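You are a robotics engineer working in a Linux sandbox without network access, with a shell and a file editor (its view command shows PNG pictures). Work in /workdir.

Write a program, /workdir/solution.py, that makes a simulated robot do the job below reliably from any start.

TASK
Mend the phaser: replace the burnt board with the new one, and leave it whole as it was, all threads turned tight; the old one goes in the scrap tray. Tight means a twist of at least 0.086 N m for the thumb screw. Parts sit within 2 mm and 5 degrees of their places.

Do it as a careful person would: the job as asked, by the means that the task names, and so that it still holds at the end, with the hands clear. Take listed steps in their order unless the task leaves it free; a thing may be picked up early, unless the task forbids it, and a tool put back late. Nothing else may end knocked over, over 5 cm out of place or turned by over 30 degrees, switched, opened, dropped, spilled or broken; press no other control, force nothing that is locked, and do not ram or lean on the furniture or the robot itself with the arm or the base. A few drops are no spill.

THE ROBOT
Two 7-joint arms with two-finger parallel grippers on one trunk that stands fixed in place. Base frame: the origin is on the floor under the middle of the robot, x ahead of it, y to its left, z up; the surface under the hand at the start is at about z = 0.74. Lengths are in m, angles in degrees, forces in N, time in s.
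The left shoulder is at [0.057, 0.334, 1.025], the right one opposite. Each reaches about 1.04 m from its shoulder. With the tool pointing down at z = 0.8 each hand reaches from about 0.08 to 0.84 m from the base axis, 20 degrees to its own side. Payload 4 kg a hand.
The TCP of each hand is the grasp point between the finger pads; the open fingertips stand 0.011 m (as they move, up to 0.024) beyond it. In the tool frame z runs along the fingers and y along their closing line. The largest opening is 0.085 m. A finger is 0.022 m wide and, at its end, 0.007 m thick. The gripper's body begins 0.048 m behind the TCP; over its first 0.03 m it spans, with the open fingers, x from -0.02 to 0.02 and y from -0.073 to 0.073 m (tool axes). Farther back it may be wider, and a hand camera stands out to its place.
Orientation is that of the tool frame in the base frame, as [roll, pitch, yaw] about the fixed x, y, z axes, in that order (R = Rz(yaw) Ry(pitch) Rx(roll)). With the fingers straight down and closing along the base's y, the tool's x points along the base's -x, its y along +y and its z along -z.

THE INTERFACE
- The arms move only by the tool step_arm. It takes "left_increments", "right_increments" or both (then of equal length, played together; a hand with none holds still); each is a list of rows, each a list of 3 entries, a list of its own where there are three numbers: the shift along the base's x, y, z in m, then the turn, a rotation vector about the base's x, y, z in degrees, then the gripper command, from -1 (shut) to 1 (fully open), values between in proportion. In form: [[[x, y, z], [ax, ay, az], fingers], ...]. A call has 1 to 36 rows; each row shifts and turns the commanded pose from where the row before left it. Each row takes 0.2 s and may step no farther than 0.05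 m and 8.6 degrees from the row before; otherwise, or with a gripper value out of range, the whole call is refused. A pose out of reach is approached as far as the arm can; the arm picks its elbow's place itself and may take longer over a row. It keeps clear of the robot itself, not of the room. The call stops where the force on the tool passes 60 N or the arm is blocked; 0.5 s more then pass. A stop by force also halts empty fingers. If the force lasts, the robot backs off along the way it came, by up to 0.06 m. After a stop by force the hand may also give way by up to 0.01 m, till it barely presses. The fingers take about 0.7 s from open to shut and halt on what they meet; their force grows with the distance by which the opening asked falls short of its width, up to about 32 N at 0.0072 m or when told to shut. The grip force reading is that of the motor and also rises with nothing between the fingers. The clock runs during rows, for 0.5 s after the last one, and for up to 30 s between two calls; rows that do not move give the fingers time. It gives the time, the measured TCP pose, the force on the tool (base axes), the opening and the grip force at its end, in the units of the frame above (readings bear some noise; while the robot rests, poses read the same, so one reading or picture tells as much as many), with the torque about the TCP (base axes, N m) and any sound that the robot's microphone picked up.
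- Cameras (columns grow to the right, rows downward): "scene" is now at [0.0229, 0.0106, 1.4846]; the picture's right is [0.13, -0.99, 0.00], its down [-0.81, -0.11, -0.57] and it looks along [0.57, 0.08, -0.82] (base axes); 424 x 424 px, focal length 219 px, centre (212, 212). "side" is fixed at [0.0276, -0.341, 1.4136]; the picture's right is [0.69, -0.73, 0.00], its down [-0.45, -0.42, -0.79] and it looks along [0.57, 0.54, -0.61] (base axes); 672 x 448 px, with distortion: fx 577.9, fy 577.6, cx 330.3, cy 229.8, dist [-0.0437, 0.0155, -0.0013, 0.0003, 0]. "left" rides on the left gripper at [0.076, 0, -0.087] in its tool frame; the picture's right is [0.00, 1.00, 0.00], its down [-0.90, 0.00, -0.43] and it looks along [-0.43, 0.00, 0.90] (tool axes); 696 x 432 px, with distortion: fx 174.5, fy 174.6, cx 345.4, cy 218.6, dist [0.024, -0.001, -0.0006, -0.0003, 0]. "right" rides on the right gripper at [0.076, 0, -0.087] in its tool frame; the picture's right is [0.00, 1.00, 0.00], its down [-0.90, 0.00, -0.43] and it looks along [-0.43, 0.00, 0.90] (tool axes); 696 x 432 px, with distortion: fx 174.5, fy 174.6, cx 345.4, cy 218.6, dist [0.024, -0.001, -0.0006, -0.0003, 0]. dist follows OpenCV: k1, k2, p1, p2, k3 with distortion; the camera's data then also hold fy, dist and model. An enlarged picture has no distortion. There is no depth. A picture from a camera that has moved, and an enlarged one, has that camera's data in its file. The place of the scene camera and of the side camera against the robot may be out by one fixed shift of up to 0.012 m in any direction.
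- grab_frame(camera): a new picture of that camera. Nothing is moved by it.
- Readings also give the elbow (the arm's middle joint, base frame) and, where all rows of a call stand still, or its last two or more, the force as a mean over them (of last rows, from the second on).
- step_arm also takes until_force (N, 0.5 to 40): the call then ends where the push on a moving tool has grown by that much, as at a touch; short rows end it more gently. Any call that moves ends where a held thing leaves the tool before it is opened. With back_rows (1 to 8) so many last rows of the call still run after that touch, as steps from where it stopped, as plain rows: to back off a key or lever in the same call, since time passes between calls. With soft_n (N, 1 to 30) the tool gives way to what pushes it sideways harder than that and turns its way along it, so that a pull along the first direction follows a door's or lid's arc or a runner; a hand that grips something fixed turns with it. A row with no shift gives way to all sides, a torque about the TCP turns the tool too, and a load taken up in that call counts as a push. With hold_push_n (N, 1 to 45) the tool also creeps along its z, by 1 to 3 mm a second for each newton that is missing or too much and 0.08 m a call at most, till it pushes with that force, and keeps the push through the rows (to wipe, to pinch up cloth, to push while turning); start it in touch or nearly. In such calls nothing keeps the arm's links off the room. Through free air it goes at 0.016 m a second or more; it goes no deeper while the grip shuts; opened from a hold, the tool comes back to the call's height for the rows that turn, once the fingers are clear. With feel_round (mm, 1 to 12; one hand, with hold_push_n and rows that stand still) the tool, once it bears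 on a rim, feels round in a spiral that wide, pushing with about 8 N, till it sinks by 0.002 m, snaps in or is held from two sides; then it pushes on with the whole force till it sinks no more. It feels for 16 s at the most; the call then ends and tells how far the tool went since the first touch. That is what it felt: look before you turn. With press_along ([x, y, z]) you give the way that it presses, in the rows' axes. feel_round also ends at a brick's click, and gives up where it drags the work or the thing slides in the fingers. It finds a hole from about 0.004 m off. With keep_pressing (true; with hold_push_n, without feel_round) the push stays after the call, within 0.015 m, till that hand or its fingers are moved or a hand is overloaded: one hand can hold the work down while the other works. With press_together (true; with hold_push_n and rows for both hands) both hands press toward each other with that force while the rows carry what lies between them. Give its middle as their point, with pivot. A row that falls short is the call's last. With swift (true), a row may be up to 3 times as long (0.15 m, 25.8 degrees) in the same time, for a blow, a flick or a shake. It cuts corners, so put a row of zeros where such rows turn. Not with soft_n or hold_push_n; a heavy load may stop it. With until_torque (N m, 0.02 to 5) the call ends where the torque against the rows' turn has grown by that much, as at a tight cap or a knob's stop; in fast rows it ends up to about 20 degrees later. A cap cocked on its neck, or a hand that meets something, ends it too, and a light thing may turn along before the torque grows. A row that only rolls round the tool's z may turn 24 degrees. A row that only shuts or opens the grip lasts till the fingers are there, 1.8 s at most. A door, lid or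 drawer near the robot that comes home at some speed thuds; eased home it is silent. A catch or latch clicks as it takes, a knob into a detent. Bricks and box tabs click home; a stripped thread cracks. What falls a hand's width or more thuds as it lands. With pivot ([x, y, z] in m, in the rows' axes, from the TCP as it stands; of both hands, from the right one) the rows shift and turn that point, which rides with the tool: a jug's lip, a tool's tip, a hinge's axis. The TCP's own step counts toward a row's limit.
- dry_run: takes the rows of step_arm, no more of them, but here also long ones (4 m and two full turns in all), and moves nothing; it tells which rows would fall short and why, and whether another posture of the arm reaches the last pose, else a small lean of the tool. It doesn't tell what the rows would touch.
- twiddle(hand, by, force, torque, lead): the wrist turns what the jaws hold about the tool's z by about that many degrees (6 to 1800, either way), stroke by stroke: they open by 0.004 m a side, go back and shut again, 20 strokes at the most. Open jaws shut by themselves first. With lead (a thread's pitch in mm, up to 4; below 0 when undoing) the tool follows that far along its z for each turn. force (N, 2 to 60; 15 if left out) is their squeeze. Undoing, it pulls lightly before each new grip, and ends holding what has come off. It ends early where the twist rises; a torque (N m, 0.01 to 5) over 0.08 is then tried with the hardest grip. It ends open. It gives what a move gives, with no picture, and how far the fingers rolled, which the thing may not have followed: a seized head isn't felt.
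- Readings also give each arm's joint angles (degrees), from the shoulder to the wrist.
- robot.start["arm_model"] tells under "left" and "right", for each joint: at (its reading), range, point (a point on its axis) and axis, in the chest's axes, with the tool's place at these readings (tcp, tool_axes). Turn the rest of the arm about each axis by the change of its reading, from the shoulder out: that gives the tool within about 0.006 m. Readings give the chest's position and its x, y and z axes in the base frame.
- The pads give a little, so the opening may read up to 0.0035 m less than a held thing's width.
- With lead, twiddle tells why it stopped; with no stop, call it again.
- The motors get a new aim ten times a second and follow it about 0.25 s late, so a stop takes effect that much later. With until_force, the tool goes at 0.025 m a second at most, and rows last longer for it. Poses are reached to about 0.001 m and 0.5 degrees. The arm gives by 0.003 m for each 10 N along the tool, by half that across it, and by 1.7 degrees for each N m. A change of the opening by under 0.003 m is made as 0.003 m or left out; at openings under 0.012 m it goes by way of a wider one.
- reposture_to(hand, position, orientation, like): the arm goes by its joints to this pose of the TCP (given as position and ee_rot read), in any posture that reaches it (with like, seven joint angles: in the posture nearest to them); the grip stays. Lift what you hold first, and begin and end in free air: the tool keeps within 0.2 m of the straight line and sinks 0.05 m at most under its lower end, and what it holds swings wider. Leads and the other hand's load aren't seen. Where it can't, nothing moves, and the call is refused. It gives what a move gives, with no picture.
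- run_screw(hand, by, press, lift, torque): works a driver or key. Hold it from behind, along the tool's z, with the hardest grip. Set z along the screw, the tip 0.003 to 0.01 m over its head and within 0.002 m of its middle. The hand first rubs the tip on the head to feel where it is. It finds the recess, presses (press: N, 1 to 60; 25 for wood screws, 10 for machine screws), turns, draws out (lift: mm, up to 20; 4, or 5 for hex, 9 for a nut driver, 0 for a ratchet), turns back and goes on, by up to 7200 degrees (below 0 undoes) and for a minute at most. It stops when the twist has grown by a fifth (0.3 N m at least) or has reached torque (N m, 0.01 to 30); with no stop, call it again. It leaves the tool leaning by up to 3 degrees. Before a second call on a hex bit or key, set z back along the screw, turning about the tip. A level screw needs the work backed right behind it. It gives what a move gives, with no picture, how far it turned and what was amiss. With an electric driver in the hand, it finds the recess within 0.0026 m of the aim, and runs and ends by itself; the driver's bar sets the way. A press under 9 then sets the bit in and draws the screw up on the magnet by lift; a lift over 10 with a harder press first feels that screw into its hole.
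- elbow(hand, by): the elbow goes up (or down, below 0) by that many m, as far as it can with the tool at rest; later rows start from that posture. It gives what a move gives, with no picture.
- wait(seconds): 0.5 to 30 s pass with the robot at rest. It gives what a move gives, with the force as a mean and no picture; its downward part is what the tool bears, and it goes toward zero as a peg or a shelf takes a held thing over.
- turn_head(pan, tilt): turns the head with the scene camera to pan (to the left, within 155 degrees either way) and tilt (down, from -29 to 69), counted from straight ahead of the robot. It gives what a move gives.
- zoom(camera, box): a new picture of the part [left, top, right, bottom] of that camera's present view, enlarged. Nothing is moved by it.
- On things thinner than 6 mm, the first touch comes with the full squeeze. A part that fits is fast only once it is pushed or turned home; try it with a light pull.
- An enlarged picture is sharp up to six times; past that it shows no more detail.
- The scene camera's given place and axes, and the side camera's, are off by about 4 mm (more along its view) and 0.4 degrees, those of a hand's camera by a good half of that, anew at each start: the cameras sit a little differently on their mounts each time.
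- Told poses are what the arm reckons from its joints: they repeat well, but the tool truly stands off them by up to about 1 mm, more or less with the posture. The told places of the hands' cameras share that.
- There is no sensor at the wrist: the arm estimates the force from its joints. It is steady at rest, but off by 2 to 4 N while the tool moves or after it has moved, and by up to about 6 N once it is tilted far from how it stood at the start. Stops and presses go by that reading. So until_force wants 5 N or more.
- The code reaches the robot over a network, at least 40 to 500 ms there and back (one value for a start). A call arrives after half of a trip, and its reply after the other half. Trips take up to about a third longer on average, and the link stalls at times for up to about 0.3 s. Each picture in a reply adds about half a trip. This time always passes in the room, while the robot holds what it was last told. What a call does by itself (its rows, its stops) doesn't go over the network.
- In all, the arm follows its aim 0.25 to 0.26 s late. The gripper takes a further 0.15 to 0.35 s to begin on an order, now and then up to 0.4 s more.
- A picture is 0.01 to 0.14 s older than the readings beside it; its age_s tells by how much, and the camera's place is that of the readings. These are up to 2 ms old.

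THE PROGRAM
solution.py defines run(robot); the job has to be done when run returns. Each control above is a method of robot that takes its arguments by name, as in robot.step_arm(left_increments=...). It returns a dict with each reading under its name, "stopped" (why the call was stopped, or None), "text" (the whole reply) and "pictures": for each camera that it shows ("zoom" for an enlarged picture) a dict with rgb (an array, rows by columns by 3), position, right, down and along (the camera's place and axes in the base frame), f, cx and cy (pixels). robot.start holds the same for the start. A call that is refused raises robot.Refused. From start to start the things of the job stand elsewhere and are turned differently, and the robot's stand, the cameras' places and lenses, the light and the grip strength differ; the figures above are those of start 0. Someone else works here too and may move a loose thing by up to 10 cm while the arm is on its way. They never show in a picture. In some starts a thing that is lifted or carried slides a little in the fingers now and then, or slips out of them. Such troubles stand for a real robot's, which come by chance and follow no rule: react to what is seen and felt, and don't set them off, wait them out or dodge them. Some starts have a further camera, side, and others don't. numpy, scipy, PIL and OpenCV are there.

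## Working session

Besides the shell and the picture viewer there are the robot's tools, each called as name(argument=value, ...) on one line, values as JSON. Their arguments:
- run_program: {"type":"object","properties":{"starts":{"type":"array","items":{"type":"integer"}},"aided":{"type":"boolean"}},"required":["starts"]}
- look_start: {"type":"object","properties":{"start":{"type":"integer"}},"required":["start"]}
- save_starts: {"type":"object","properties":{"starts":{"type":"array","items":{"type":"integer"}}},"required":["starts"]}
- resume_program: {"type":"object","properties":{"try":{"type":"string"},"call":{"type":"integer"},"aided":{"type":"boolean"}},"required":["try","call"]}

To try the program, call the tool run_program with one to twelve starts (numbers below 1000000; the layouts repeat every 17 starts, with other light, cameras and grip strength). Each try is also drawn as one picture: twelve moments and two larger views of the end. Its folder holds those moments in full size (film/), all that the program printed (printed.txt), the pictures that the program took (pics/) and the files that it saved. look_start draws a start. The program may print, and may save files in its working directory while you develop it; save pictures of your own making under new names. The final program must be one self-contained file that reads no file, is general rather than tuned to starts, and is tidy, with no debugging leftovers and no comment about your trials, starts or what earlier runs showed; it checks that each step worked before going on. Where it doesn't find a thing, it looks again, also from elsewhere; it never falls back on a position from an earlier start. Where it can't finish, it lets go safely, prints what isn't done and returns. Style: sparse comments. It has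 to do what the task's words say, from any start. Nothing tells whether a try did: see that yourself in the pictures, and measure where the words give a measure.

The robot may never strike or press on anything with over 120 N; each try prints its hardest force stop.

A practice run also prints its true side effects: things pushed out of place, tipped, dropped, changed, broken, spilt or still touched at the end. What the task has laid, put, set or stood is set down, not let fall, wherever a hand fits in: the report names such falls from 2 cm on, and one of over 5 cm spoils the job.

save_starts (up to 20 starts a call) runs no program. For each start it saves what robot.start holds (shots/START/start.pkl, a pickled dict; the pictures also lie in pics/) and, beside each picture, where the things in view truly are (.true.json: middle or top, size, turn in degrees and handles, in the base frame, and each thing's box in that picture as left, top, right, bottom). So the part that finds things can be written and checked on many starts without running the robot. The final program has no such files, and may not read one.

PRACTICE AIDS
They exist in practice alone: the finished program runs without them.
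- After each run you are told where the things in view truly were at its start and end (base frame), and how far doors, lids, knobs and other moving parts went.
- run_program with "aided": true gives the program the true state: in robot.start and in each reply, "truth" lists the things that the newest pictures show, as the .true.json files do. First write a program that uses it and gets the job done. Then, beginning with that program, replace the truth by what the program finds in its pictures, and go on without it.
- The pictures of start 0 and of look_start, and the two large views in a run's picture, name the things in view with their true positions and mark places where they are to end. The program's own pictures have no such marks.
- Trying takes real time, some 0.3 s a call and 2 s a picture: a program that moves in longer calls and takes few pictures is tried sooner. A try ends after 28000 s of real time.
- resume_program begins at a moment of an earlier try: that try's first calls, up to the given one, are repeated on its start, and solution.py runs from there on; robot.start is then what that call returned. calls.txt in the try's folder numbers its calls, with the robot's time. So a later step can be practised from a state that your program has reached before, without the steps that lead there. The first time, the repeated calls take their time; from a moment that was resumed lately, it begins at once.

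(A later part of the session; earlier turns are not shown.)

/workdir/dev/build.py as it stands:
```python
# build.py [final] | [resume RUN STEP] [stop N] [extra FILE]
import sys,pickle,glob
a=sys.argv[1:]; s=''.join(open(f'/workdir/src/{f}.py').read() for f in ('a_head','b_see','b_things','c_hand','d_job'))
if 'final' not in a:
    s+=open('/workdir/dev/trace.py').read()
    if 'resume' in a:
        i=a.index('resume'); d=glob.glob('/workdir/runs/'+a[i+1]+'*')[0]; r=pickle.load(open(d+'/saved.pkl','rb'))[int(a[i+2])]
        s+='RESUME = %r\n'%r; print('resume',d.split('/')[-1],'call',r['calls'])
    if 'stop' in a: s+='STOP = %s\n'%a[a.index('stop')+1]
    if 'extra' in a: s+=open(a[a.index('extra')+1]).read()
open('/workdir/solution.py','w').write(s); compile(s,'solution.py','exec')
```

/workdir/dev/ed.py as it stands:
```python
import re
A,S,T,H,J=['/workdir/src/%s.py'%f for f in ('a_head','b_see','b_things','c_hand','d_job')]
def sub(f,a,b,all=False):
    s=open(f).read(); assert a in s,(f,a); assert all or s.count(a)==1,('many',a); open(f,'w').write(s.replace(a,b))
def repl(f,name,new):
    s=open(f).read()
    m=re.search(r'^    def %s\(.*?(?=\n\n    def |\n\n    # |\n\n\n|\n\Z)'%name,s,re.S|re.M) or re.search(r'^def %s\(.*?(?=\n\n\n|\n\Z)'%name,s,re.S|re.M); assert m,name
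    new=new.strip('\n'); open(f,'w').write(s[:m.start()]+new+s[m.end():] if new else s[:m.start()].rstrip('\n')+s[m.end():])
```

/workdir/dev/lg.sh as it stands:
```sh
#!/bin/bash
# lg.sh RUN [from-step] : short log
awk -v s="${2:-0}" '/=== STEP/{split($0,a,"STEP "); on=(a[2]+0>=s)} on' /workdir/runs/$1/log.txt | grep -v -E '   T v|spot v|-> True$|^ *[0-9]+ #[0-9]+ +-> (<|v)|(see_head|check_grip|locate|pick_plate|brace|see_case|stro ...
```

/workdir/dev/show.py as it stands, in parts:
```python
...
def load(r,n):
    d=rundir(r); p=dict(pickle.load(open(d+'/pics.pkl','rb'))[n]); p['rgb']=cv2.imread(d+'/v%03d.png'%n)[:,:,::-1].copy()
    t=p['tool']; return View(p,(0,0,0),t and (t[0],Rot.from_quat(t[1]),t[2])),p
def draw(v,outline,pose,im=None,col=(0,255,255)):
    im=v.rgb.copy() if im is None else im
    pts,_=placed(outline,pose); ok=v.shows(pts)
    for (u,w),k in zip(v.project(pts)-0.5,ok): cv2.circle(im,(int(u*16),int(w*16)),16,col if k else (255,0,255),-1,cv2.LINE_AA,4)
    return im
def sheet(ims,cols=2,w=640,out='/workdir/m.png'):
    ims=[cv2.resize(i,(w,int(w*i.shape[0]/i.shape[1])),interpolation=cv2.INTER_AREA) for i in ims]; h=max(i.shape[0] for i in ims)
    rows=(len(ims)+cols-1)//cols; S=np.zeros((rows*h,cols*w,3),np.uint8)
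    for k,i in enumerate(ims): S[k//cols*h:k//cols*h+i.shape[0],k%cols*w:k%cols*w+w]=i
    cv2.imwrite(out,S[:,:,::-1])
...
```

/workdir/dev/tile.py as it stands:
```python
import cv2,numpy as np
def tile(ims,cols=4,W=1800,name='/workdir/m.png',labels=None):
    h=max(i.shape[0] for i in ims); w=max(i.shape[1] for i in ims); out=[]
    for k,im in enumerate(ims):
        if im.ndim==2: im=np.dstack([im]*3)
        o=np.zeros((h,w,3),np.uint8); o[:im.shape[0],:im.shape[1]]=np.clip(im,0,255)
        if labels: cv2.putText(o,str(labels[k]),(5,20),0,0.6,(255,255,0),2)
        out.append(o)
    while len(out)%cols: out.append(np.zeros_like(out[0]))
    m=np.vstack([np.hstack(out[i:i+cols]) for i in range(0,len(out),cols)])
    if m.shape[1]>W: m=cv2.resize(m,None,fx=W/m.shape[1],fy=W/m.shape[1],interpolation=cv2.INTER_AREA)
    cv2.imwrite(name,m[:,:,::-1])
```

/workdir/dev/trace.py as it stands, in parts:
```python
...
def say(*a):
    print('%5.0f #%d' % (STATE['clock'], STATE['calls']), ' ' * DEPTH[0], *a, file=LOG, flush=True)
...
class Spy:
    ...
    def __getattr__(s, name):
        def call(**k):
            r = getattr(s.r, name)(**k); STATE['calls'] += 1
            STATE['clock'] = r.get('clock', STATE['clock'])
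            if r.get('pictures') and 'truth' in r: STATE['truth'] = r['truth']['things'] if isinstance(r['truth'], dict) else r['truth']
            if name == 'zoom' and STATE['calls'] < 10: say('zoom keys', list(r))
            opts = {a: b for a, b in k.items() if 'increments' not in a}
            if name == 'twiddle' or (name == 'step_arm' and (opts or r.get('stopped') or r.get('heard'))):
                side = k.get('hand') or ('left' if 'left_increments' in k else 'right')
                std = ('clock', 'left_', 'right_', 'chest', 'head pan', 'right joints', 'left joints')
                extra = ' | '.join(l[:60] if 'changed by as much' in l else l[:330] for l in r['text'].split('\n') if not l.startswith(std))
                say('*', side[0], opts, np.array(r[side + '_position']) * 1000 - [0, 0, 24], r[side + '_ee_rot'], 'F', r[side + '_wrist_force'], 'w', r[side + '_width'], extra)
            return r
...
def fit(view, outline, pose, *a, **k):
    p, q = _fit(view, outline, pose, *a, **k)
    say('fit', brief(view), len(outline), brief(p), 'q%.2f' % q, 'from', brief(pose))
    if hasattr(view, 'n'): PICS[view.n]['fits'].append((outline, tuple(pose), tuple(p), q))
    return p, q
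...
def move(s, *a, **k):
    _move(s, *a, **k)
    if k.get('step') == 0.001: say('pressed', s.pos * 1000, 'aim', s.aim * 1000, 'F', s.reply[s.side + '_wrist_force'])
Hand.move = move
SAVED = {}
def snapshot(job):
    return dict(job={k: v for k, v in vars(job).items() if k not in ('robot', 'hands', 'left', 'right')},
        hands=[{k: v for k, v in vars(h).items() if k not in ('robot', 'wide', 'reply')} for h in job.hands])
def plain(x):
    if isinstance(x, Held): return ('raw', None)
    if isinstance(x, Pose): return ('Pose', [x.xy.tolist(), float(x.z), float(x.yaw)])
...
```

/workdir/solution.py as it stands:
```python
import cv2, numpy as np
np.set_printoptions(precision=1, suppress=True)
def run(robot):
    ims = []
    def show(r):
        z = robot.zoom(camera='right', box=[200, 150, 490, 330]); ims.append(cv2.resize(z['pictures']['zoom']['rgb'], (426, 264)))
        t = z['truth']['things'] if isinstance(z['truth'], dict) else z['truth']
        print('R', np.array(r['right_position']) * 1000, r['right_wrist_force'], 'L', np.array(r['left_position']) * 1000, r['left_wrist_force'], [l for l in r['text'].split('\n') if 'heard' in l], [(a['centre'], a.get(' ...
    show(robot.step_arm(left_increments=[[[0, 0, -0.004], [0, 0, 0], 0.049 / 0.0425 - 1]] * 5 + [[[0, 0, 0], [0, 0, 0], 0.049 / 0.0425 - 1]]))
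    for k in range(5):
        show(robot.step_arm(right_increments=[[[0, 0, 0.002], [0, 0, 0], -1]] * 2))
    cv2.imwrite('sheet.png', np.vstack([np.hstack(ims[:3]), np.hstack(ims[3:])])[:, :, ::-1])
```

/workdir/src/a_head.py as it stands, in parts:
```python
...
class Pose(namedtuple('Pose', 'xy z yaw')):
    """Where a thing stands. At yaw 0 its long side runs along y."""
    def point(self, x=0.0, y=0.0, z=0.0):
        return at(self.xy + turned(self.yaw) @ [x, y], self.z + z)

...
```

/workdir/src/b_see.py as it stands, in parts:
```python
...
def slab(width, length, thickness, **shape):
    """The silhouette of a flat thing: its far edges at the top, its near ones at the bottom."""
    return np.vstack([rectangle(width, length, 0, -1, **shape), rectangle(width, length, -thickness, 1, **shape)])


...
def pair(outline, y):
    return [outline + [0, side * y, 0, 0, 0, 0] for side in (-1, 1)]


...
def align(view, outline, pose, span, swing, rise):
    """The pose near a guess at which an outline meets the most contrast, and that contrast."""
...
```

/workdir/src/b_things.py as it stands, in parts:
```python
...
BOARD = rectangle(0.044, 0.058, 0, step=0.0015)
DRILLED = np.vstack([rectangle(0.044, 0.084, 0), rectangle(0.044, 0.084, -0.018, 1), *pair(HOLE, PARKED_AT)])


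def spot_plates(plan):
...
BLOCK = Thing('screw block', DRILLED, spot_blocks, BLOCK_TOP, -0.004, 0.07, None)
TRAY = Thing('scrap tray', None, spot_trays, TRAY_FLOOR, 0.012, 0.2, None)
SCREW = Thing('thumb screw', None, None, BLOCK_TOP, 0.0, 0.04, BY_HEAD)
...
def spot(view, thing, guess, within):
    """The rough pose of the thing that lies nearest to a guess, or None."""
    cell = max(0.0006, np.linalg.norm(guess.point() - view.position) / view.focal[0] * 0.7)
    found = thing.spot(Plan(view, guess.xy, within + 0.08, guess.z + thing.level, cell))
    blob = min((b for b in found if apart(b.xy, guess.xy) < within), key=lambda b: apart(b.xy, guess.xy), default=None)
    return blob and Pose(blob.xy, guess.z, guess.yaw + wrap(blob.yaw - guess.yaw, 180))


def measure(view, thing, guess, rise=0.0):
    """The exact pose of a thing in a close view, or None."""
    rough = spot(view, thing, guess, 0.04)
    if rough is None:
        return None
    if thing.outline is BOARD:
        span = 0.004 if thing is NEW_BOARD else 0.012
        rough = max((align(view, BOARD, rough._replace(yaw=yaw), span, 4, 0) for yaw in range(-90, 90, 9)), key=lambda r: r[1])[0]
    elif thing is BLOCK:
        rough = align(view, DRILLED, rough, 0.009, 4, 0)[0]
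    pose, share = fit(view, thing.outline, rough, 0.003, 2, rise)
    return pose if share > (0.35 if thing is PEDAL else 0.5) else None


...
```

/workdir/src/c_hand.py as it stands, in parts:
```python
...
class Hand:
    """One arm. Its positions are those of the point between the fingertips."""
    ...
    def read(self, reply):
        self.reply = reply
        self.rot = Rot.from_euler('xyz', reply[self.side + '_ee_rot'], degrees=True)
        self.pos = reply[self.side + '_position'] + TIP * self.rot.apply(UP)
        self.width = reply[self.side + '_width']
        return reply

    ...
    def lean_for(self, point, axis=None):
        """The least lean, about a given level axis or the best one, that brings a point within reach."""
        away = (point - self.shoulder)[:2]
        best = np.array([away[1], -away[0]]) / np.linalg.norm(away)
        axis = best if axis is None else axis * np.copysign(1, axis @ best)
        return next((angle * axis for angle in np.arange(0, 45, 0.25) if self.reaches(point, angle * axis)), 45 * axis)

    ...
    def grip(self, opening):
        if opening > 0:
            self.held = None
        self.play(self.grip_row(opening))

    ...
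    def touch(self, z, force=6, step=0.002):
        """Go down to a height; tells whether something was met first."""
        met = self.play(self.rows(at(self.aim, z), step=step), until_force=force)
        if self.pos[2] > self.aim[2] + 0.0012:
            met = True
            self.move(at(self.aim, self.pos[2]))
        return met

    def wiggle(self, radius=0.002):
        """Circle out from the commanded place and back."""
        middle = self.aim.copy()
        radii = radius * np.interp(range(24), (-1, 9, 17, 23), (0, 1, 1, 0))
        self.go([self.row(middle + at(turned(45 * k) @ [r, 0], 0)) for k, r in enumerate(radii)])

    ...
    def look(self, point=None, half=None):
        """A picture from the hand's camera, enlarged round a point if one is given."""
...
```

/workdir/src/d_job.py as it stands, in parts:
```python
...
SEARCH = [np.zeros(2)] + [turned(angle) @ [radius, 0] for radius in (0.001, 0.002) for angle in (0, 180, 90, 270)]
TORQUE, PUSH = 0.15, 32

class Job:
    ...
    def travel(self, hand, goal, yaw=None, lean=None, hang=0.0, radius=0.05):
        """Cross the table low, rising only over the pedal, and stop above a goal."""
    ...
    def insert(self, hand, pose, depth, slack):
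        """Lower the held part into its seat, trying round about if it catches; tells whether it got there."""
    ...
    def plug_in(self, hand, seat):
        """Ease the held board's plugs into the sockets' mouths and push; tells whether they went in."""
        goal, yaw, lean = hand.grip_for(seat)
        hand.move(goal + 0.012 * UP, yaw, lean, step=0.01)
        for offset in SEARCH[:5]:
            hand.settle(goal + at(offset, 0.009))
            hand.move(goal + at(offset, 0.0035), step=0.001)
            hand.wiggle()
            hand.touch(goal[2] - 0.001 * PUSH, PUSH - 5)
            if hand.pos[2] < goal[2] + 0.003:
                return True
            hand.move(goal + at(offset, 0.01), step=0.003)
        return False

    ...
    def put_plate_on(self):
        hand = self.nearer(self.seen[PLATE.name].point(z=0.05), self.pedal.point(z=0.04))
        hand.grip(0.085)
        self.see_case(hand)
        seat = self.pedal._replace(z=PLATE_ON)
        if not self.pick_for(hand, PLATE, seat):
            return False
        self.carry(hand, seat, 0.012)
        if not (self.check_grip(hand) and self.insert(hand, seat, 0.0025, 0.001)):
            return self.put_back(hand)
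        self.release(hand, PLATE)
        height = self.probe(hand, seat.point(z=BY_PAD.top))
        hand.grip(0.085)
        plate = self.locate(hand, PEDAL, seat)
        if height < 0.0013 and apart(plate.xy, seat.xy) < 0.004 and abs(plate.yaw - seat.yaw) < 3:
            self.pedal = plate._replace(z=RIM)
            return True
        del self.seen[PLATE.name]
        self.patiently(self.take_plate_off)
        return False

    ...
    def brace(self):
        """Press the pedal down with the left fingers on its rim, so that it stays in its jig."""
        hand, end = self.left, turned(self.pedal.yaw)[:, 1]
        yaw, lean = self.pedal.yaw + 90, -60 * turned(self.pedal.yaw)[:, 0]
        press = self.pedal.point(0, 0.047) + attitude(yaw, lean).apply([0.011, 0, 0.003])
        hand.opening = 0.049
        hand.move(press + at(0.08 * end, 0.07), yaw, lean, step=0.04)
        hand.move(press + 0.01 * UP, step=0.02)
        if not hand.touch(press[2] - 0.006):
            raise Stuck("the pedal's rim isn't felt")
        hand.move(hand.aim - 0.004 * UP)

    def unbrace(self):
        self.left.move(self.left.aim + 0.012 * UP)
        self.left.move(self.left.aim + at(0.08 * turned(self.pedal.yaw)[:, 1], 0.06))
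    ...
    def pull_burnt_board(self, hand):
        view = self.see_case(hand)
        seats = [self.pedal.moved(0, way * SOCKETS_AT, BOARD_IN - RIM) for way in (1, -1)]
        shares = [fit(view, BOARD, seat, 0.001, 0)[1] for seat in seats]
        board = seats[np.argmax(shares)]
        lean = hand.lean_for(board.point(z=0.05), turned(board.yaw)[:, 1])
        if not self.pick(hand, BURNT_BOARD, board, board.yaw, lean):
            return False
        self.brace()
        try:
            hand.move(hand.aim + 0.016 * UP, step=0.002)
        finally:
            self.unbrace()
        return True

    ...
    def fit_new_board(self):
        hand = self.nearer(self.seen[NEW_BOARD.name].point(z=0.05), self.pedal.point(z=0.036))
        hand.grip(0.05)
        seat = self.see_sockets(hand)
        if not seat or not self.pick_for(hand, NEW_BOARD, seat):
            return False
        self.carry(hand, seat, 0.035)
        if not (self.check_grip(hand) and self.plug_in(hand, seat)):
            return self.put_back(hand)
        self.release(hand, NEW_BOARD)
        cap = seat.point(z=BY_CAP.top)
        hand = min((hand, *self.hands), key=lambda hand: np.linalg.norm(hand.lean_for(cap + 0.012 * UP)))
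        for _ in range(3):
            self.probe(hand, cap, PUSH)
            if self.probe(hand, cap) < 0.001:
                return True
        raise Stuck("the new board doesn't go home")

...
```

```bash
cd /workdir && cp -r src /tmp/src_v2 && cat > /tmp/e1.py <<'EOF'
exec(open('/workdir/dev/ed.py').read())
sub(H,"""        self.width = reply[self.side + '_width']
""","""        self.width, self.force = reply[self.side + '_width'], np.array(reply[self.side + '_wrist_force'])
""")
sub(H,"""    def wiggle(self""","""    def press(self, force, floor=TABLE):
        \"\"\"Bear down with a force, or till a floor is reached, taking out the sideways push of the bending arm.\"\"\"
        start = self.pos.copy()
        for _ in range(15):
            if self.force[2] > force or self.pos[2] < floor:
                break
            self.move(self.aim + at(0.0005 * self.force + 0.5 * (start - self.pos), -0.003))

    def ease(self):
        self.move(self.pos, step=0.005)

    def wiggle(self""")
sub(J,"TORQUE, PUSH = 0.15, 32","TORQUE = 0.15\nGRIPPED_PUSH, BARE_PUSH, BRACING = 19, 30, 22")
repl(J,'probe','''
    def probe(self, hand, point, push=0):
        """Feel for a point with the shut fingers, and push on it if asked; tells how far above it they were stopped."""
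        hand.grip(0)
        self.travel(hand, point + 0.012 * UP, lean=hand.lean_for(point + 0.012 * UP))
        if hand.touch(point[2] - 0.006) and push:
            hand.press(push, point[2] - 0.004)
            hand.ease()
        height = hand.pos[2] - 0.008 * np.sin(np.radians(np.linalg.norm(hand.lean))) - point[2]
        hand.move(hand.aim + 0.012 * UP)
        return height
''')
sub(J,"""            hand.touch(goal[2] - 0.001 * PUSH, PUSH - 5)
""","""            hand.press(GRIPPED_PUSH, goal[2] + 0.002)
            hand.ease()
""")
sub(J,"self.probe(hand, cap, PUSH)","self.probe(hand, cap, BARE_PUSH)")
sub(J,"""        hand.move(hand.aim - 0.004 * UP)

    def unbrace(self):
""","""        hand.press(BRACING, press[2] - 0.012)

    def unbrace(self):
        self.left.ease()
""")
sub(J,"""            hand.move(hand.aim + 0.016 * UP, step=0.002)
""","""            hand.move(hand.aim + 0.016 * UP, step=0.002)
            fit(hand.look(self.pedal.point(), 0.08), CASE, self.pedal, 0.004, 3)
""")
sub(J,"height < 0.0013","height < 0.0017")
tr='/workdir/dev/trace.py'
sub(tr,"(opts or r.get('stopped') or r.get('heard'))","(opts or r.get('stopped') or 'heard' in r['text'])")
sub(tr,"Hand.move = move\n","""Hand.move = move
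_press = Hand.press
def press(s, *a):
    p0, a0, n = s.pos.copy(), s.aim.copy(), STATE['calls']; _press(s, *a)
    say('press', s.side[0], a[0], 'n', STATE['calls'] - n, 'dpos', (s.pos - p0) * 1000, 'daim', (s.aim - a0) * 1000, 'F', s.force)
Hand.press = press
""")
EOF
python /tmp/e1.py && python dev/build.py resume 025_start38 5 stop 6
```

```text
resume 025_start38 call 145
```

resume_program(try="025_start38", call=145, aided=true)

```text
start 38: the program ran to its end; ended at 540 s after 60 calls; force stops 0; side effects: none; picture: runs/030_start38/film.png
truly, at the start (base frame, m): back plate middle [0.7, -0.06, 0.813], turned -90.0 degrees; new board middle [0.589, 0.098, 0.752], turned 140.0 degrees; thumb screw middle [0.7, -0.007, 0.813], turned -90.0 degrees; thumb screw middle [0.7, -0.112, 0.813], turned -90.0 degrees; scrap top [0.762, -0.243, 0.744], turned -90.0 degrees; bone top nut middle [0.665, 0.351, 0.753], turned 0.0 degrees; bush nut middle [0.645, 0.399, 0.752], turned -39.0 degrees; screw block middle [0.655, -0.23, 0.749], turned -90.0 degrees; bush washer middle [0.683, 0.399, 0.757], turned -90.0 degrees; pole piece middle [0.682, -0.346, 0.759], turned -90.0 degrees; bush nut middle [0.645, 0.441, 0.752], turned -56.0 degrees; pole piece middle [0.682, -0.378, 0.759], turned -90.0 degrees; fittings board middle [0.665, 0.435, 0.748], turned -90.0 degrees; pole piece middle [0.682, -0.41, 0.759], turned -90.0 degrees; bush washer middle [0.683, 0.441, 0.757], turned -90.0 degrees; pole piece middle [0.718, -0.346, 0.759], turned -90.0 degrees
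truly, at the end (base frame, m): back plate middle [0.546, -0.06, 0.748], turned -90.0 degrees; new board middle [0.7, -0.045, 0.792], turned -90.0 degrees; thumb screw middle [0.657, -0.207, 0.759], turned 100.0 degrees; thumb screw middle [0.657, -0.251, 0.759], turned 93.0 degrees; burnt board middle [0.743, -0.241, 0.756], turned -95.0 degrees; scrap top [0.762, -0.243, 0.744], turned -90.0 degrees; ukulele neck middle [0.56, 0.548, 0.767], turned -90.0 degrees; neck stand middle [0.56, 0.532, 0.748], turned -90.0 degrees; bush nut middle [0.645, 0.399, 0.752], turned -39.0 degrees; bush nut middle [0.645, 0.441, 0.752], turned -56.0 degrees; bone top nut middle [0.665, 0.351, 0.753], turned 0.0 degrees; bush nut middle [0.645, 0.483, 0.752], turned -73.0 degrees; pole piece middle [0.682, -0.346, 0.759], turned -90.0 degrees; pole piece middle [0.682, -0.378, 0.759], turned -90.0 degrees; pole piece middle [0.682, -0.41, 0.759], turned -90.0 degrees; bush washer middle [0.683, 0.399, 0.757], turned -90.0 degrees
ran through at 540 s
```

```bash
cd /workdir && dev/lg.sh 030_start38 5 | tail -22; python dev/build.py resume 025_start43 4 stop 5
```

```text
 448 #152 fit v0 244 <699.9 -59.5 807.5 y-0.2> q0.63 from <700.3 -60.0 807.5 y-0.2>
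 448 #152 fit v0 74 <699.8 -59.5 807.5 y-0.2> q0.55 from <699.9 -59.5 807.5 y-0.2>
 448 #152 pick_for R new board <700.0 -45.5 788.5 y-0.2>
 451 #154 fit v1 130 <588.8 97.8 748.5 y49.7> q0.62 from <588.8 97.7 748.5 y50.0>
 451 #154 pick R new board <588.8 97.8 748.5 y-130.3> -130.3 [0.0000 -0.0000]
 460 #158 * r uf8 [587.8 97.7 751.6] [-179.9, 0.1, 49.8] F [-0.9, 0.4, 0.7] w 0.0279 
 460 #159 fit v2 130 <589.5 98.0 748.5 y-130.8> q0.54 from <588.8 97.8 748.5 y-130.3>
 464 #162 settled [ 0.1 -0.3 0.2] lean [ 0. -0.] yaw -130.3 J [54, 71, 50, 45, -47, 78, 30]
 472 #166 fit v3 130 <699.3 -45.5 823.3 y-0.6> q0.57 from <699.9 -45.7 823.3 y-0.2>
 472 #166 plug_in R <700.0 -45.5 788.5 y-0.2>
 480 #171 settled [-0.2 0.5 -0.6] lean [0. 0.] yaw 0.1 J [32, 69, 34, 32, -32, 84, 166]
 482 #172 pressed [700.8 -45.7 798.4] aim [700.9 -45.5 795.6] F [-3.0, -1.3, 4.8]
 494 #178 * r {} [698.9 -45.6 792.1] [179.7, 0.9, -179.9] F [0.0, 0.8, 13.3] w 0.018 heard: snap
 494 #178 press r 19 n 5 dpos [-1.3 0.3 -6. ] daim [ -5. -2.9 -15. ] F [ 0. 0.8 13.3]
 498 #181 probe R [0.7000 -0.0455 0.8040] 30
 505 #184 * r uf6 [700. -45.3 800.7] [179.8, 0.2, -180.0] F [0.1, -1.6, 4.6] w 0.0 
 518 #194 press r 30 n 9 dpos [-0. 0.1 -0.1] daim [ -3.8 -3.6 -27. ] F [-1.1 -0.2 31.1]
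 521 #196 -> -0.0033
 521 #196 probe R [0.7000 -0.0455 0.8040]
 528 #199 * r uf6 [699.7 -45. 800.8] [-180.0, -0.1, -179.9] F [-1.3, -0.9, 3.8] w 0.0 
 531 #201 -> -0.0032
 531 #201 withdraw 
resume 025_start43 call 113
```

```bash
cd /workdir && python dev/dg.py 025; dev/lg.sh 025_start39 5 | grep -A3 'probe R \[.*0.8040' | head -12; dev/lg.sh 025_start43 5 | head -3;  grep -n "T v" runs/030_start38/log.txt | tail -2; tail -5 runs/030_start38/calls.txt | cut -c1-300
```

```text
025_start18 probes -0.7 -0.8 0.4 -0.0 -0.1 | 
025_start35 probes -1.2 -0.8 0.3 -0.3 -0.4 | s5 thud; s5 LOST in fit_new_board (L new board <678.9 41.7 839.0 y41.4>); s5 retrieve; s5 again
025_start37 probes -0.2 -0.0 1.2 0.7 1.0 | s1 slid [-1.6, -0.1, 0.0, 0.0]; s2 slid [-1.9, -0.1, 0.0, 0.0]; s5 slid [1.6, 0.3, 0.0, -5.3]; s6 LOST in put_plate_on (R back plate <454.4 -5.7 788.2 y-0.2>); s6 retrieve; s6 again; s8 insert x3 True
025_start38 probes 4.9 4.7 4.9 4.0 4.9 4.1 | s1 slid [-2.0, 0.5, 0.0, 0.0]; s2 slid [-2.8, 0.4, 0.0, 0.0]; s5   540 #194  <run_path>.Stuck: the new board doesn't go home
025_start39 probes -0.5 -0.4 0.4 0.3 0.0 | s8 insert x2 True
025_start41 probes -1.0 -1.0 -0.1 -0.9 -0.7 | 
025_start42 probes -0.5 -0.4 0.4 -0.1 0.2 | s3 LOST in set_down (R back plate <429.1 -162.4 836.3 y0.1>); s3 retrieve; s3 again; s5 slid [1.2, -0.2, 0.0, 6.4]
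025_start43 probes | s1 slid [1.8, -0.4, 0.0, 0.0]; s4   429 #137  <run_path>.Stuck: the scrap tray can't be made out
025_start44 probes -0.6 -0.5 0.4 -0.4 -0.2 | 
025_start47 probes -0.7 -0.6 0.1 -0.3 -0.9 | s3 LOST in set_down (L back plate <648.5 259.9 819.1 y0.1>); s3 retrieve; s3 again; s5 slid [0.0, 0.3, 0.0, -6.5]
025_start48 probes -0.9 -0.6 -0.0 -0.2 -0.2 | 
025_start49 probes -0.6 -0.5 0.2 -0.5 -0.3 | s8 slid [0.1, -1.4, 0.0, 0.0]
 433 #161 probe R [0.5499 0.0041 0.8040] 32
 442 #164 * r uf32 [549. 4.2 803.6] [-180.0, 0.4, 0.2] F [0.6, -0.6, 2.5] w 0.0 STOP
 443 #165 -> -0.0004553
 443 #165 probe R [0.5499 0.0041 0.8040]
 449 #168 * r uf6 [549.7 3.7 803.6] [-180.0, -0.1, 0.2] F [0.5, -0.2, 0.7] w 0.0 STOP
 450 #169 -> -0.0004139
 450 #169 === STEP 6 putting the plate on
18:  460 #159        T v2 back 546 -60 748 y0 t0; new 589 98 752 y230 t0; thumb 657 -207 759 y190 t0; thumb 657 -251 759 y183 t0; burnt 743 -241 756 y-5 t0; phaser 700 -60 783 y0 t0; screw 657 -230 749 y0 t0
24:  472 #166       T v3 back 546 -60 748 y0 t0; new 701 -45 826 y-1 t1; thumb 657 -207 759 y190 t0; thumb 657 -251 759 y183 t0; burnt 743 -241 756 y-5 t0; phaser 700 -60 783 y0 t0; screw 657 -230 749 y0 t0
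201 530.6 s step_arm
202 532.0 s step_arm
203 533.5 s step_arm
204 538.4 s step_arm
205 539.8 s step_arm
```

View /workdir/runs/030_start38/film.png

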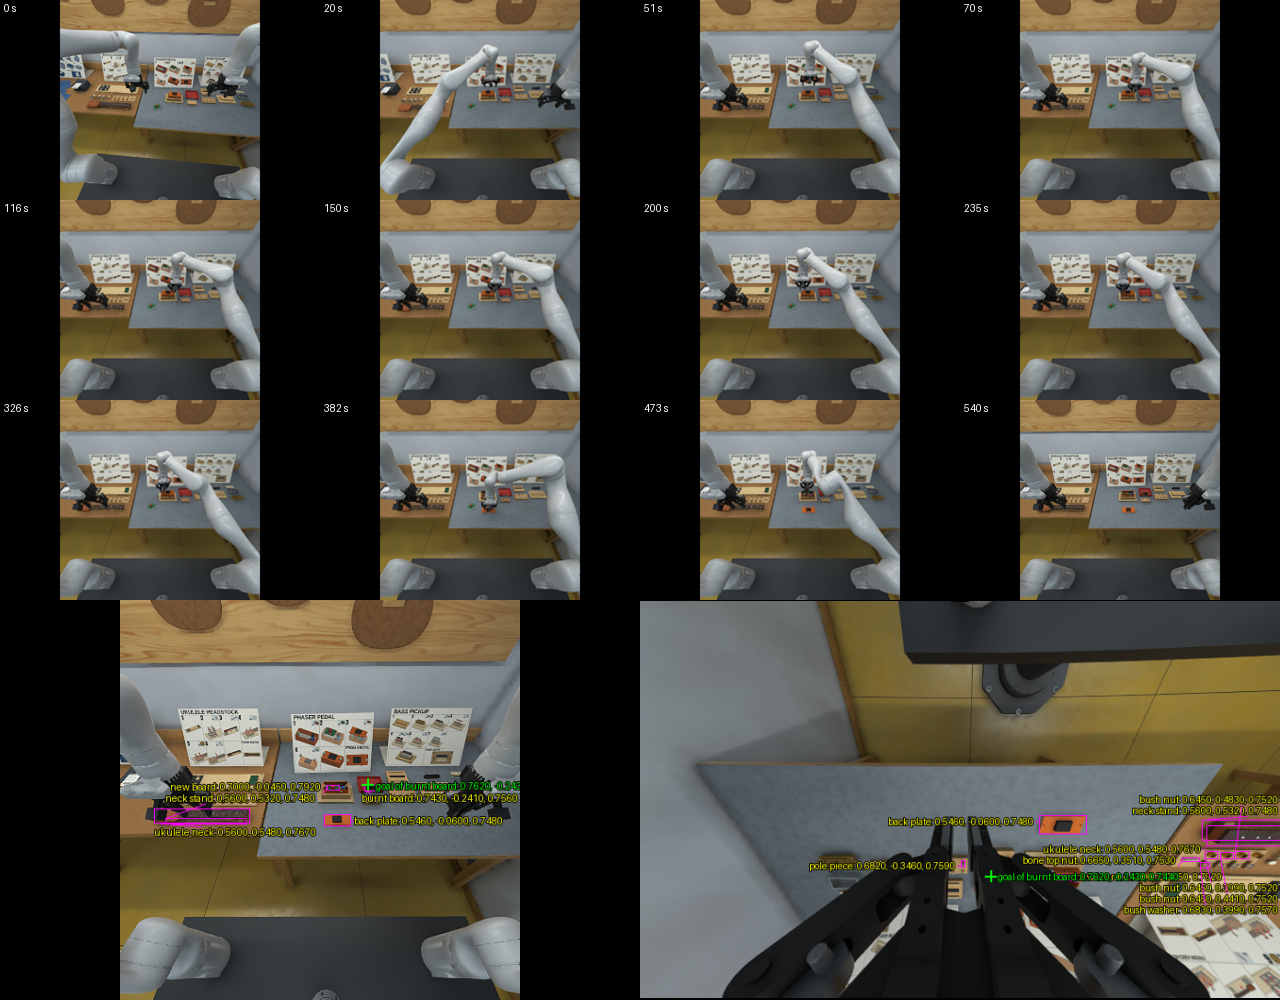

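```bash
cd /workdir && sed -n 178,200p runs/030_start38/calls.txt | tr '\n' ';' && cat > solution.py <<'EOF'
import cv2, numpy as np
def run(robot):
    ims = []
    print(robot.start['text'][:700])
    def show():
        z = robot.zoom(camera='right', box=[260, 190, 430, 296]); ims.append(cv2.resize(z['pictures']['zoom']['rgb'], (640, 400)))
        t = z['truth']['things'] if isinstance(z['truth'], dict) else z['truth']
        print([a for a in t if a['name'] in ('new board',)])
    show()
    r = robot.step_arm(right_increments=[[[0, 0, 0.01], [0, 0, 0], -1]] * 2); print(r['right_position'])
    show()
    cv2.imwrite('sheet.png', np.hstack(ims)[:, :, ::-1])
EOF
```

```text
178 493.9 s step_arm;179 495.5 s step_arm;180 497.0 s step_arm;181 498.2 s step_arm;182 499.7 s step_arm;183 501.3 s step_arm;184 505.4 s step_arm;185 506.6 s step_arm;186 507.8 s step_arm;187 509.1 s step_arm;188 510.3 s step_arm;189 511.6 s step_arm;190 512.8 s step_arm;191 514.0 s step_arm;192 515.3 s step_arm;193 516.6 s step_arm;194 517.8 s step_arm;195 520.1 s step_arm;196 521.4 s step_arm;197 522.4 s step_arm;198 524.0 s step_arm;199 528.1 s step_arm;200 529.3 s step_arm;
```

resume_program(try="030_start38", call=199, aided=true)

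```text
start 38: the program ran to its end; ended at 531 s after 3 calls; force stops 0; side effects: none; picture: runs/031_start38/film.png
truly, at the start (base frame, m): back plate middle [0.7, -0.06, 0.813], turned -90.0 degrees; new board middle [0.589, 0.098, 0.752], turned 140.0 degrees; thumb screw middle [0.7, -0.007, 0.813], turned -90.0 degrees; thumb screw middle [0.7, -0.112, 0.813], turned -90.0 degrees; scrap top [0.762, -0.243, 0.744], turned -90.0 degrees; bone top nut middle [0.665, 0.351, 0.753], turned 0.0 degrees; bush nut middle [0.645, 0.399, 0.752], turned -39.0 degrees; screw block middle [0.655, -0.23, 0.749], turned -90.0 degrees; bush washer middle [0.683, 0.399, 0.757], turned -90.0 degrees; pole piece middle [0.682, -0.346, 0.759], turned -90.0 degrees; bush nut middle [0.645, 0.441, 0.752], turned -56.0 degrees; pole piece middle [0.682, -0.378, 0.759], turned -90.0 degrees; fittings board middle [0.665, 0.435, 0.748], turned -90.0 degrees; pole piece middle [0.682, -0.41, 0.759], turned -90.0 degrees; bush washer middle [0.683, 0.441, 0.757], turned -90.0 degrees; pole piece middle [0.718, -0.346, 0.759], turned -90.0 degrees
truly, at the end (base frame, m): back plate middle [0.546, -0.06, 0.748], turned -90.0 degrees; new board middle [0.7, -0.045, 0.792], turned -90.0 degrees; thumb screw middle [0.657, -0.207, 0.759], turned 100.0 degrees; thumb screw middle [0.657, -0.251, 0.759], turned 93.0 degrees; burnt board middle [0.743, -0.241, 0.756], turned -95.0 degrees; scrap top [0.762, -0.243, 0.744], turned -90.0 degrees; phaser pedal middle [0.701, -0.059, 0.783], turned -90.0 degrees; screw block middle [0.657, -0.23, 0.749], turned -90.0 degrees; scrap tray middle [0.762, -0.243, 0.751], turned -90.0 degrees; leaflet middle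 [0.962, -0.05, 0.873], turned -88.0 degrees; pole piece middle [0.718, -0.346, 0.759], turned -90.0 degrees; pole piece middle [0.682, -0.346, 0.759], turned -90.0 degrees; pole piece middle [0.718, -0.378, 0.759], turned -90.0 degrees; pole piece middle [0.682, -0.378, 0.759], turned -90.0 degrees; pole block middle [0.7, -0.394, 0.748], turned -90.0 degrees; maple spacer middle [0.786, -0.398, 0.754], turned -90.0 degrees
clock: 528.1
left_position: [0.3597, 0.3599, 1.0535]
left_ee_rot: [180.0, -0.2, -179.7]
left_wrist_force: [-0.9, 0.1, 0.1]
left_moment: [-0.05, -0.14, 0.18]
left_width: 0.0492
left_grasp_force: 0.0
left_joint angles: [-81.4, 15.5, -91.0, 103.7, 15.8, 77.3, 166.4]
left_elbow: [0.0639, 0.4369, 1.4319]
right_position: [0.6998, -0.045, 0.8248]
right_ee_rot: [180.0, -0.1, -179.9]
right_wrist_force: [-1.3, -0.9, 3.8]
right_moment: [0.23, -0.12, -0.05]
right_width: 0.0
right_grasp_force: 29.0
right_joint angles: [31.4, 69.1, 32.9, 31.7, -30.7, 83.8, 165.3]
right_elbow: [0.4001, -0.13, 1.172]
right joints allow a turn about the tool's z of: [350.0, -10.0]
chest position: [-0.0003, 0.0002, 1.0247]
ch
[{'name': 'new board', 'centre': [0.7, -0.045, 0.792], 'size': [0.058, 0.044, 0.024], 'yaw': -90.0, 'tilt': 0, 'foot_top_z': [0.78, 0.804]}]
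[0.6999, -0.0455, 0.8418]
[{'name': 'new board', 'centre': [0.7, -0.045, 0.792], 'size': [0.058, 0.044, 0.024], 'yaw': -90.0, 'tilt': 0, 'foot_top_z': [0.78, 0.804]}]
```

View /workdir/runs/031_start38/sheet.png

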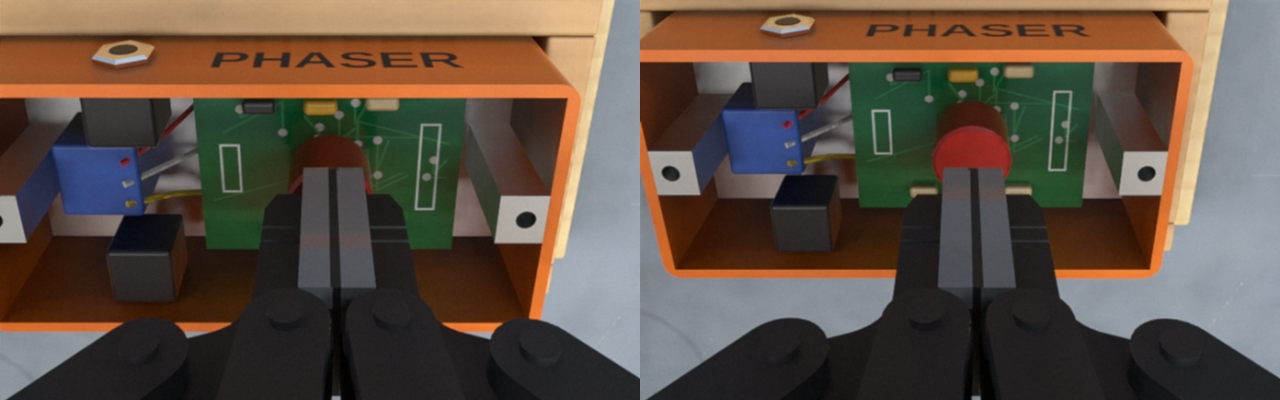

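```bash
cd /workdir && python dev/build.py resume 025_start43 4 stop 5
```

```text
resume 025_start43 call 113
```

resume_program(try="025_start43", call=113, aided=true)

```text
start 43: the program ran to its end; ended at 456 s after 40 calls; force stops 0; side effects: none; picture: runs/032_start43/film.png
truly, at the start (base frame, m): back plate middle [0.7, -0.11, 0.813], turned -90.0 degrees; new board middle [0.602, 0.044, 0.752], turned 147.0 degrees; thumb screw middle [0.7, -0.057, 0.813], turned -90.0 degrees; thumb screw middle [0.7, -0.162, 0.813], turned -90.0 degrees; scrap top [0.762, -0.293, 0.744], turned -90.0 degrees; screw block middle [0.655, -0.28, 0.749], turned -90.0 degrees; phaser pedal middle [0.7, -0.11, 0.783], turned -90.0 degrees; pole piece middle [0.682, -0.396, 0.759], turned -90.0 degrees; bone top nut middle [0.665, 0.301, 0.753], turned 0.0 degrees; pole piece middle [0.682, -0.428, 0.759], turned -90.0 degrees; pole piece middle [0.718, -0.396, 0.759], turned -90.0 degrees; pole piece middle [0.682, -0.46, 0.759], turned -90.0 degrees; bush nut middle [0.645, 0.349, 0.752], turned -39.0 degrees; pole piece middle [0.718, -0.428, 0.759], turned -90.0 degrees; pole block middle [0.7, -0.444, 0.748], turned -90.0 degrees; bush washer middle [0.683, 0.349, 0.757], turned -90.0 degrees
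truly, at the end (base frame, m): back plate middle [0.546, -0.112, 0.748], turned -90.0 degrees; new board middle [0.602, 0.044, 0.752], turned 147.0 degrees; thumb screw middle [0.653, -0.258, 0.759], turned 94.0 degrees; thumb screw middle [0.653, -0.302, 0.759], turned 69.0 degrees; burnt board middle [0.745, -0.293, 0.756], turned -98.0 degrees; scrap top [0.762, -0.293, 0.744], turned -90.0 degrees; ukulele neck middle [0.56, 0.498, 0.767], turned -90.0 degrees; neck stand middle [0.56, 0.482, 0.748], turned -90.0 degrees; bush nut middle [0.645, 0.349, 0.752], turned -39.0 degrees; bush nut middle [0.645, 0.391, 0.752], turned -56.0 degrees; bush nut middle [0.645, 0.433, 0.752], turned -73.0 degrees; bush nut middle [0.645, 0.475, 0.752], turned -90.0 degrees; bone top nut middle [0.665, 0.301, 0.753], turned 0.0 degrees; screw block middle [0.654, -0.28, 0.749], turned -91.0 degrees; fittings board middle [0.665, 0.385, 0.748], turned -90.0 degrees; pole piece middle [0.682, -0.396, 0.759], turned -90.0 degrees
ran through at 456 s
```

```bash
cd /workdir && dev/lg.sh 032_start43 4 | tail -22; python dev/show.py 032_start43 1 2 3 4
```

```text
 386 #117 === STEP 4 scrapping the burnt board
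 386 #117 scrap_burnt_board 
 389 #118 pull_burnt_board R
 392 #120 fit v0 244 <702.1 -110.2 807.5 y0.2> q0.80 from <701.9 -110.9 807.5 y0.0>
 392 #120 fit v0 130 <701.9 -96.2 788.5 y0.2> q0.62 from <702.0 -96.2 788.5 y0.2>
 392 #120 fit v0 130 <702.8 -124.2 788.5 y0.2> q0.29 from <702.1 -124.2 788.5 y0.2>
 392 #120 pick R burnt board <702.0 -96.2 788.5 y0.2> 0.2014 [0.0000 -0.0000]
 398 #123 * r uf8 [702.2 -96.3 791.6] [180.0, 0.1, -179.8] F [0.3, 0.4, 1.2] w 0.0277 
 399 #124 settled [ 0.1 -0.2 -0.2] lean [ 0. -0.] yaw 0.2 J [8, 70, -45, 40, 42, 80, 145]
 411 #128 * l uf6 [701.7 -50.2 804.1] [-179.9, -59.8, -89.8] F [0.3, 0.2, 4.0] w 0.0492 STOP
 419 #134 press l 22 n 6 dpos [ 0.5 -0.1 -0.8] daim [ -2.4 1.3 -18. ] F [-1.8 1.1 22.2]
 422 #135 * r {} [702. -95.9 807.7] [179.9, 0.2, -179.8] F [-0.1, 0.1, -0.1] w 0.0182 heard: pop
 422 #136 fit v1 244 <702.2 -110.9 807.5 y0.2> q0.62 from <702.1 -110.2 807.5 y0.2>
 436 #142 set_down R <747.1 -294.1 752.5 y0.0>
 443 #145 * r uf6 [ 747.9 -294. 755. ] [180.0, 0.1, -179.8] F [0.1, -0.1, 1.3] w 0.0175 STOP
 448 #149 withdraw Traceback (most recent call last):
  File "/workdir/dev/show.py", line 25, in <module>
    v,p=load(r,int(a)); im=v.rgb.copy()
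        ~~~~^^^^^^^^^^
  File "/workdir/dev/show.py", line 8, in load
    d=rundir(r); p=dict(pickle.load(open(d+'/pics.pkl','rb'))[n]); p['rgb']=cv2.imread(d+'/v%03d.png'%n)[:,:,::-1].copy()
                        ~~~~~~~~~~~~~~~~~~~~~~~~~~~~~~~~~~~~~^^^
IndexError: list index out of range
```

```bash
cd /workdir && python dev/show.py 032_start43 0 1 2 3; python - <<'EOF'
import pickle
P=pickle.load(open('/workdir/runs/032_start43/pics.pkl','rb'))
print([t for t in P[-1]['truth'] if t['name'] in ('scrap tray','scrap','burnt board')])
EOF
```

```text
[{'name': 'burnt board', 'centre': [0.745, -0.293, 0.756], 'size': [0.058, 0.044, 0.024], 'yaw': -98.0, 'tilt': 0, 'foot_top_z': [0.744, 0.768]}, {'name': 'scrap', 'top': [0.762, -0.293, 0.744], 'size': [0.119, 0.099], 'yaw': -90.0}, {'name': 'scrap tray', 'centre': [0.762, -0.293, 0.751], 'size': [0.125, 0.105, 0.022], 'yaw': -90.0, 'tilt': 0, 'foot_top_z': [0.74, 0.762]}]
```

View /workdir/m.png

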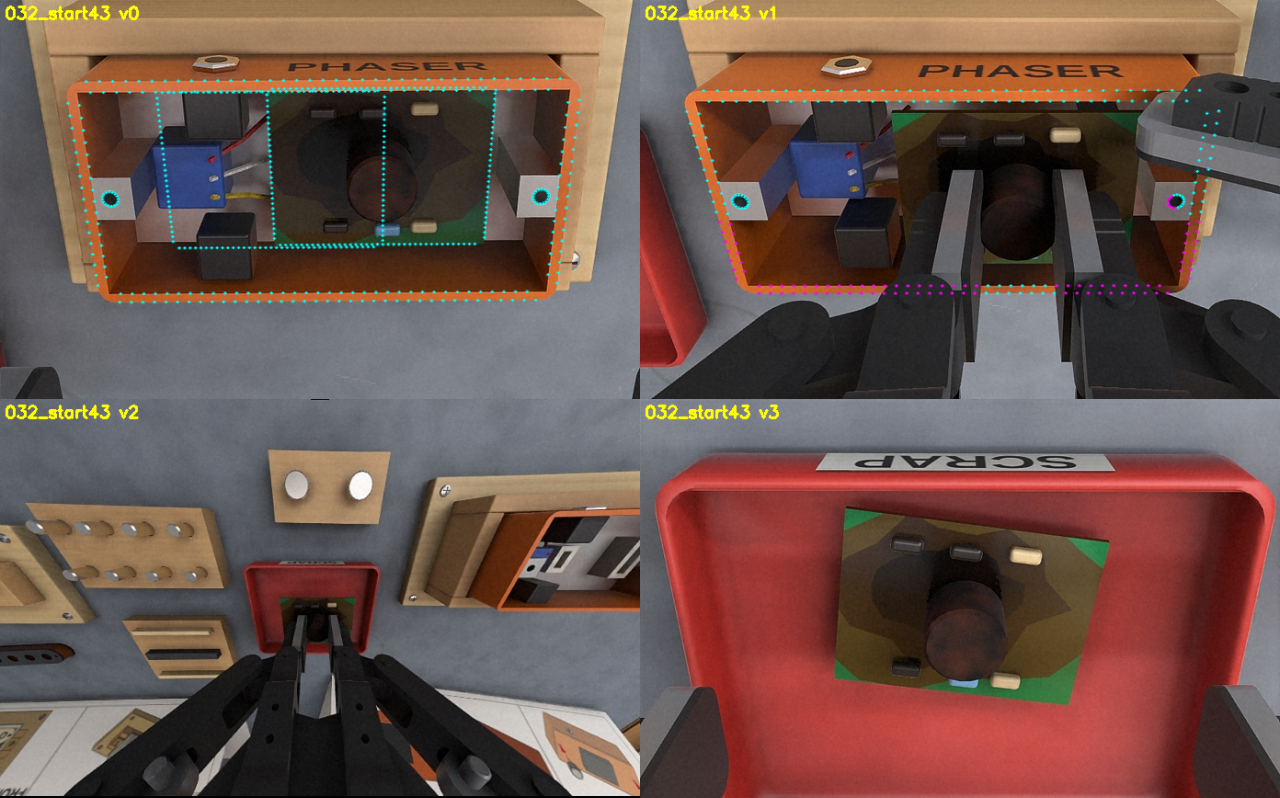

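```bash
cd /workdir && cat > /tmp/e2.py <<'EOF'
exec(open('/workdir/dev/ed.py').read())
sub(T,"""*pair(HOLE, PARKED_AT)])
""","""*pair(HOLE, PARKED_AT)])
TUB = slab(0.105, 0.125, 0.022, corner=0.012, step=0.003) + [0, 0, 0.018, 0, 0, 0]
""")
sub(T,"TRAY = Thing('scrap tray', None, spot_trays, TRAY_FLOOR, 0.012, 0.2, None)","TRAY = Thing('scrap tray', TUB, spot_trays, TRAY_FLOOR, 0.012, 0.14, None)")
sub(T,"""    elif thing is BLOCK:
        rough = align(view, DRILLED, rough, 0.009, 4, 0)[0]
""","""    elif thing in (BLOCK, TRAY):
        rough = align(view, thing.outline, rough, 0.009 if thing is BLOCK else 0.02, 4, 0)[0]
""")
sub(T,"elif thing in (BLOCK, TRAY):","elif thing is BLOCK or thing is TRAY:")
EOF
python /tmp/e2.py; cat > /tmp/t1.py <<'EOF'
import sys; sys.path.insert(0,'/workdir/dev')
from show import *
import re
ims=[]
for d in sorted(glob.glob('/workdir/runs/02[45]_*')):
    r=d.split('/')[-1]; L=open(d+'/log.txt').read()
    m=re.findall(r'spot v(\d+) scrap tray <([^>]*)> 0.14',L)
    if not m: continue
    n=int(m[0][0]); v,p=load(r,n); g=[float(x.replace('y','')) for x in m[0][1].split()]
    g=Pose(np.array(g[:2])/1000,g[2]/1000,g[3])
    P=pickle.load(open(d+'/pics.pkl','rb'))
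    t=[t for q in P for t in q['truth'] if t['name']=='scrap tray'][0]
    rough=spot(v,TRAY,g,0.04)
    if rough is None: print(r,'none'); continue
    a=align(v,TUB,rough,0.02,4,0)[0]; f,q=fit(v,TUB,a,0.003,2)
    print(r,(g.xy-t['centre'][:2])*1000,(rough.xy-t['centre'][:2])*1000,(f.xy-t['centre'][:2])*1000,'%.1f %.2f'%(f.yaw,q))
    ims.append(draw(v,TUB,f)[130:330,200:500])
sheet(ims[:12],4,320)
EOF
python /tmp/t1.py
```

```text
024_start17 [-8.1 -0.8] [-13.63   0.32] [2.12 0.32] 0.0 0.00
024_start19 [-4.9  7.8] [-12.73  -0.03] [ 1.89 -0.03] 0.0 0.00
024_start20 [-15.    5.6] [-17.13  -1.53] [-30.01  -1.53] 0.0 0.00
024_start21 [-19.   14.6] [-20.31   0.08] [-29.18   0.45] -0.4 0.00
024_start23 [  4.8 -12.6] [-5.95 -0.22] [ 1.74 -0.97] -0.2 0.18
024_start26 [-14.8  -1.4] [-16.51   0.13] [ 3.92 -0.33] -2.2 0.16
024_start27 [-10.1   2.6] [-12.74   0.31] [ 3.28 -0.06] -2.0 0.14
024_start28 [-3.9 12.2] [-10.53   0.3 ] [2.73 0.69] 1.2 0.21
024_start29 [-10.4  -7. ] [-16.63  -0.26] [ 3.79 -1.02] -1.4 0.19
024_start30 [ 1.1 -2.5] [-3.71  0.13] [3.58 0.94] -0.2 0.20
024_start33 [-3.4 -8.9] [-11.84   0.55] [ 6.12 -0.58] -0.3 0.39
025_start18 [-13.3  11.9] [-16.46  -0.87] [-31.28  -0.5 ] -0.2 0.30
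025_start35 [10.  10.3] [-5.24  0.5 ] [4.58 0.5 ] -0.0 0.37
025_start37 [-2.3 -3.5] [-11.08   0.59] [2.17 0.59] 0.0 0.00
025_start38 [-12.  -15.2] [-17.08   0.88] [2.07 0.13] 0.2 0.11
025_start39 [ 5.7 -0.4] [-5.64  0.13] [1.46 0.34] -0.7 0.21
025_start41 [-9.8  6.3] [-15.46  -1.12] [ 2.76 -0.75] -0.0 0.15
025_start42 [-5.6 11.7] [-14.09  -0.05] [ 1.66 -0.05] 0.4 0.00
025_start43 none
025_start44 [-3.5 -1.3] [-9.92  0.19] [ 2.65 -0.18] 0.1 0.12
025_start47 [  6.3 -14.1] [-4.13 -0.25] [ 7.21 -1.  ] -0.0 0.35
025_start48 [7.5 2.7] [-5.38 -1.26] [ 0.37 -1.26] 0.0 0.35
025_start49 [-1.3  9.1] [-8.57  0.4 ] [1.8 0.4] 0.0 0.00
```

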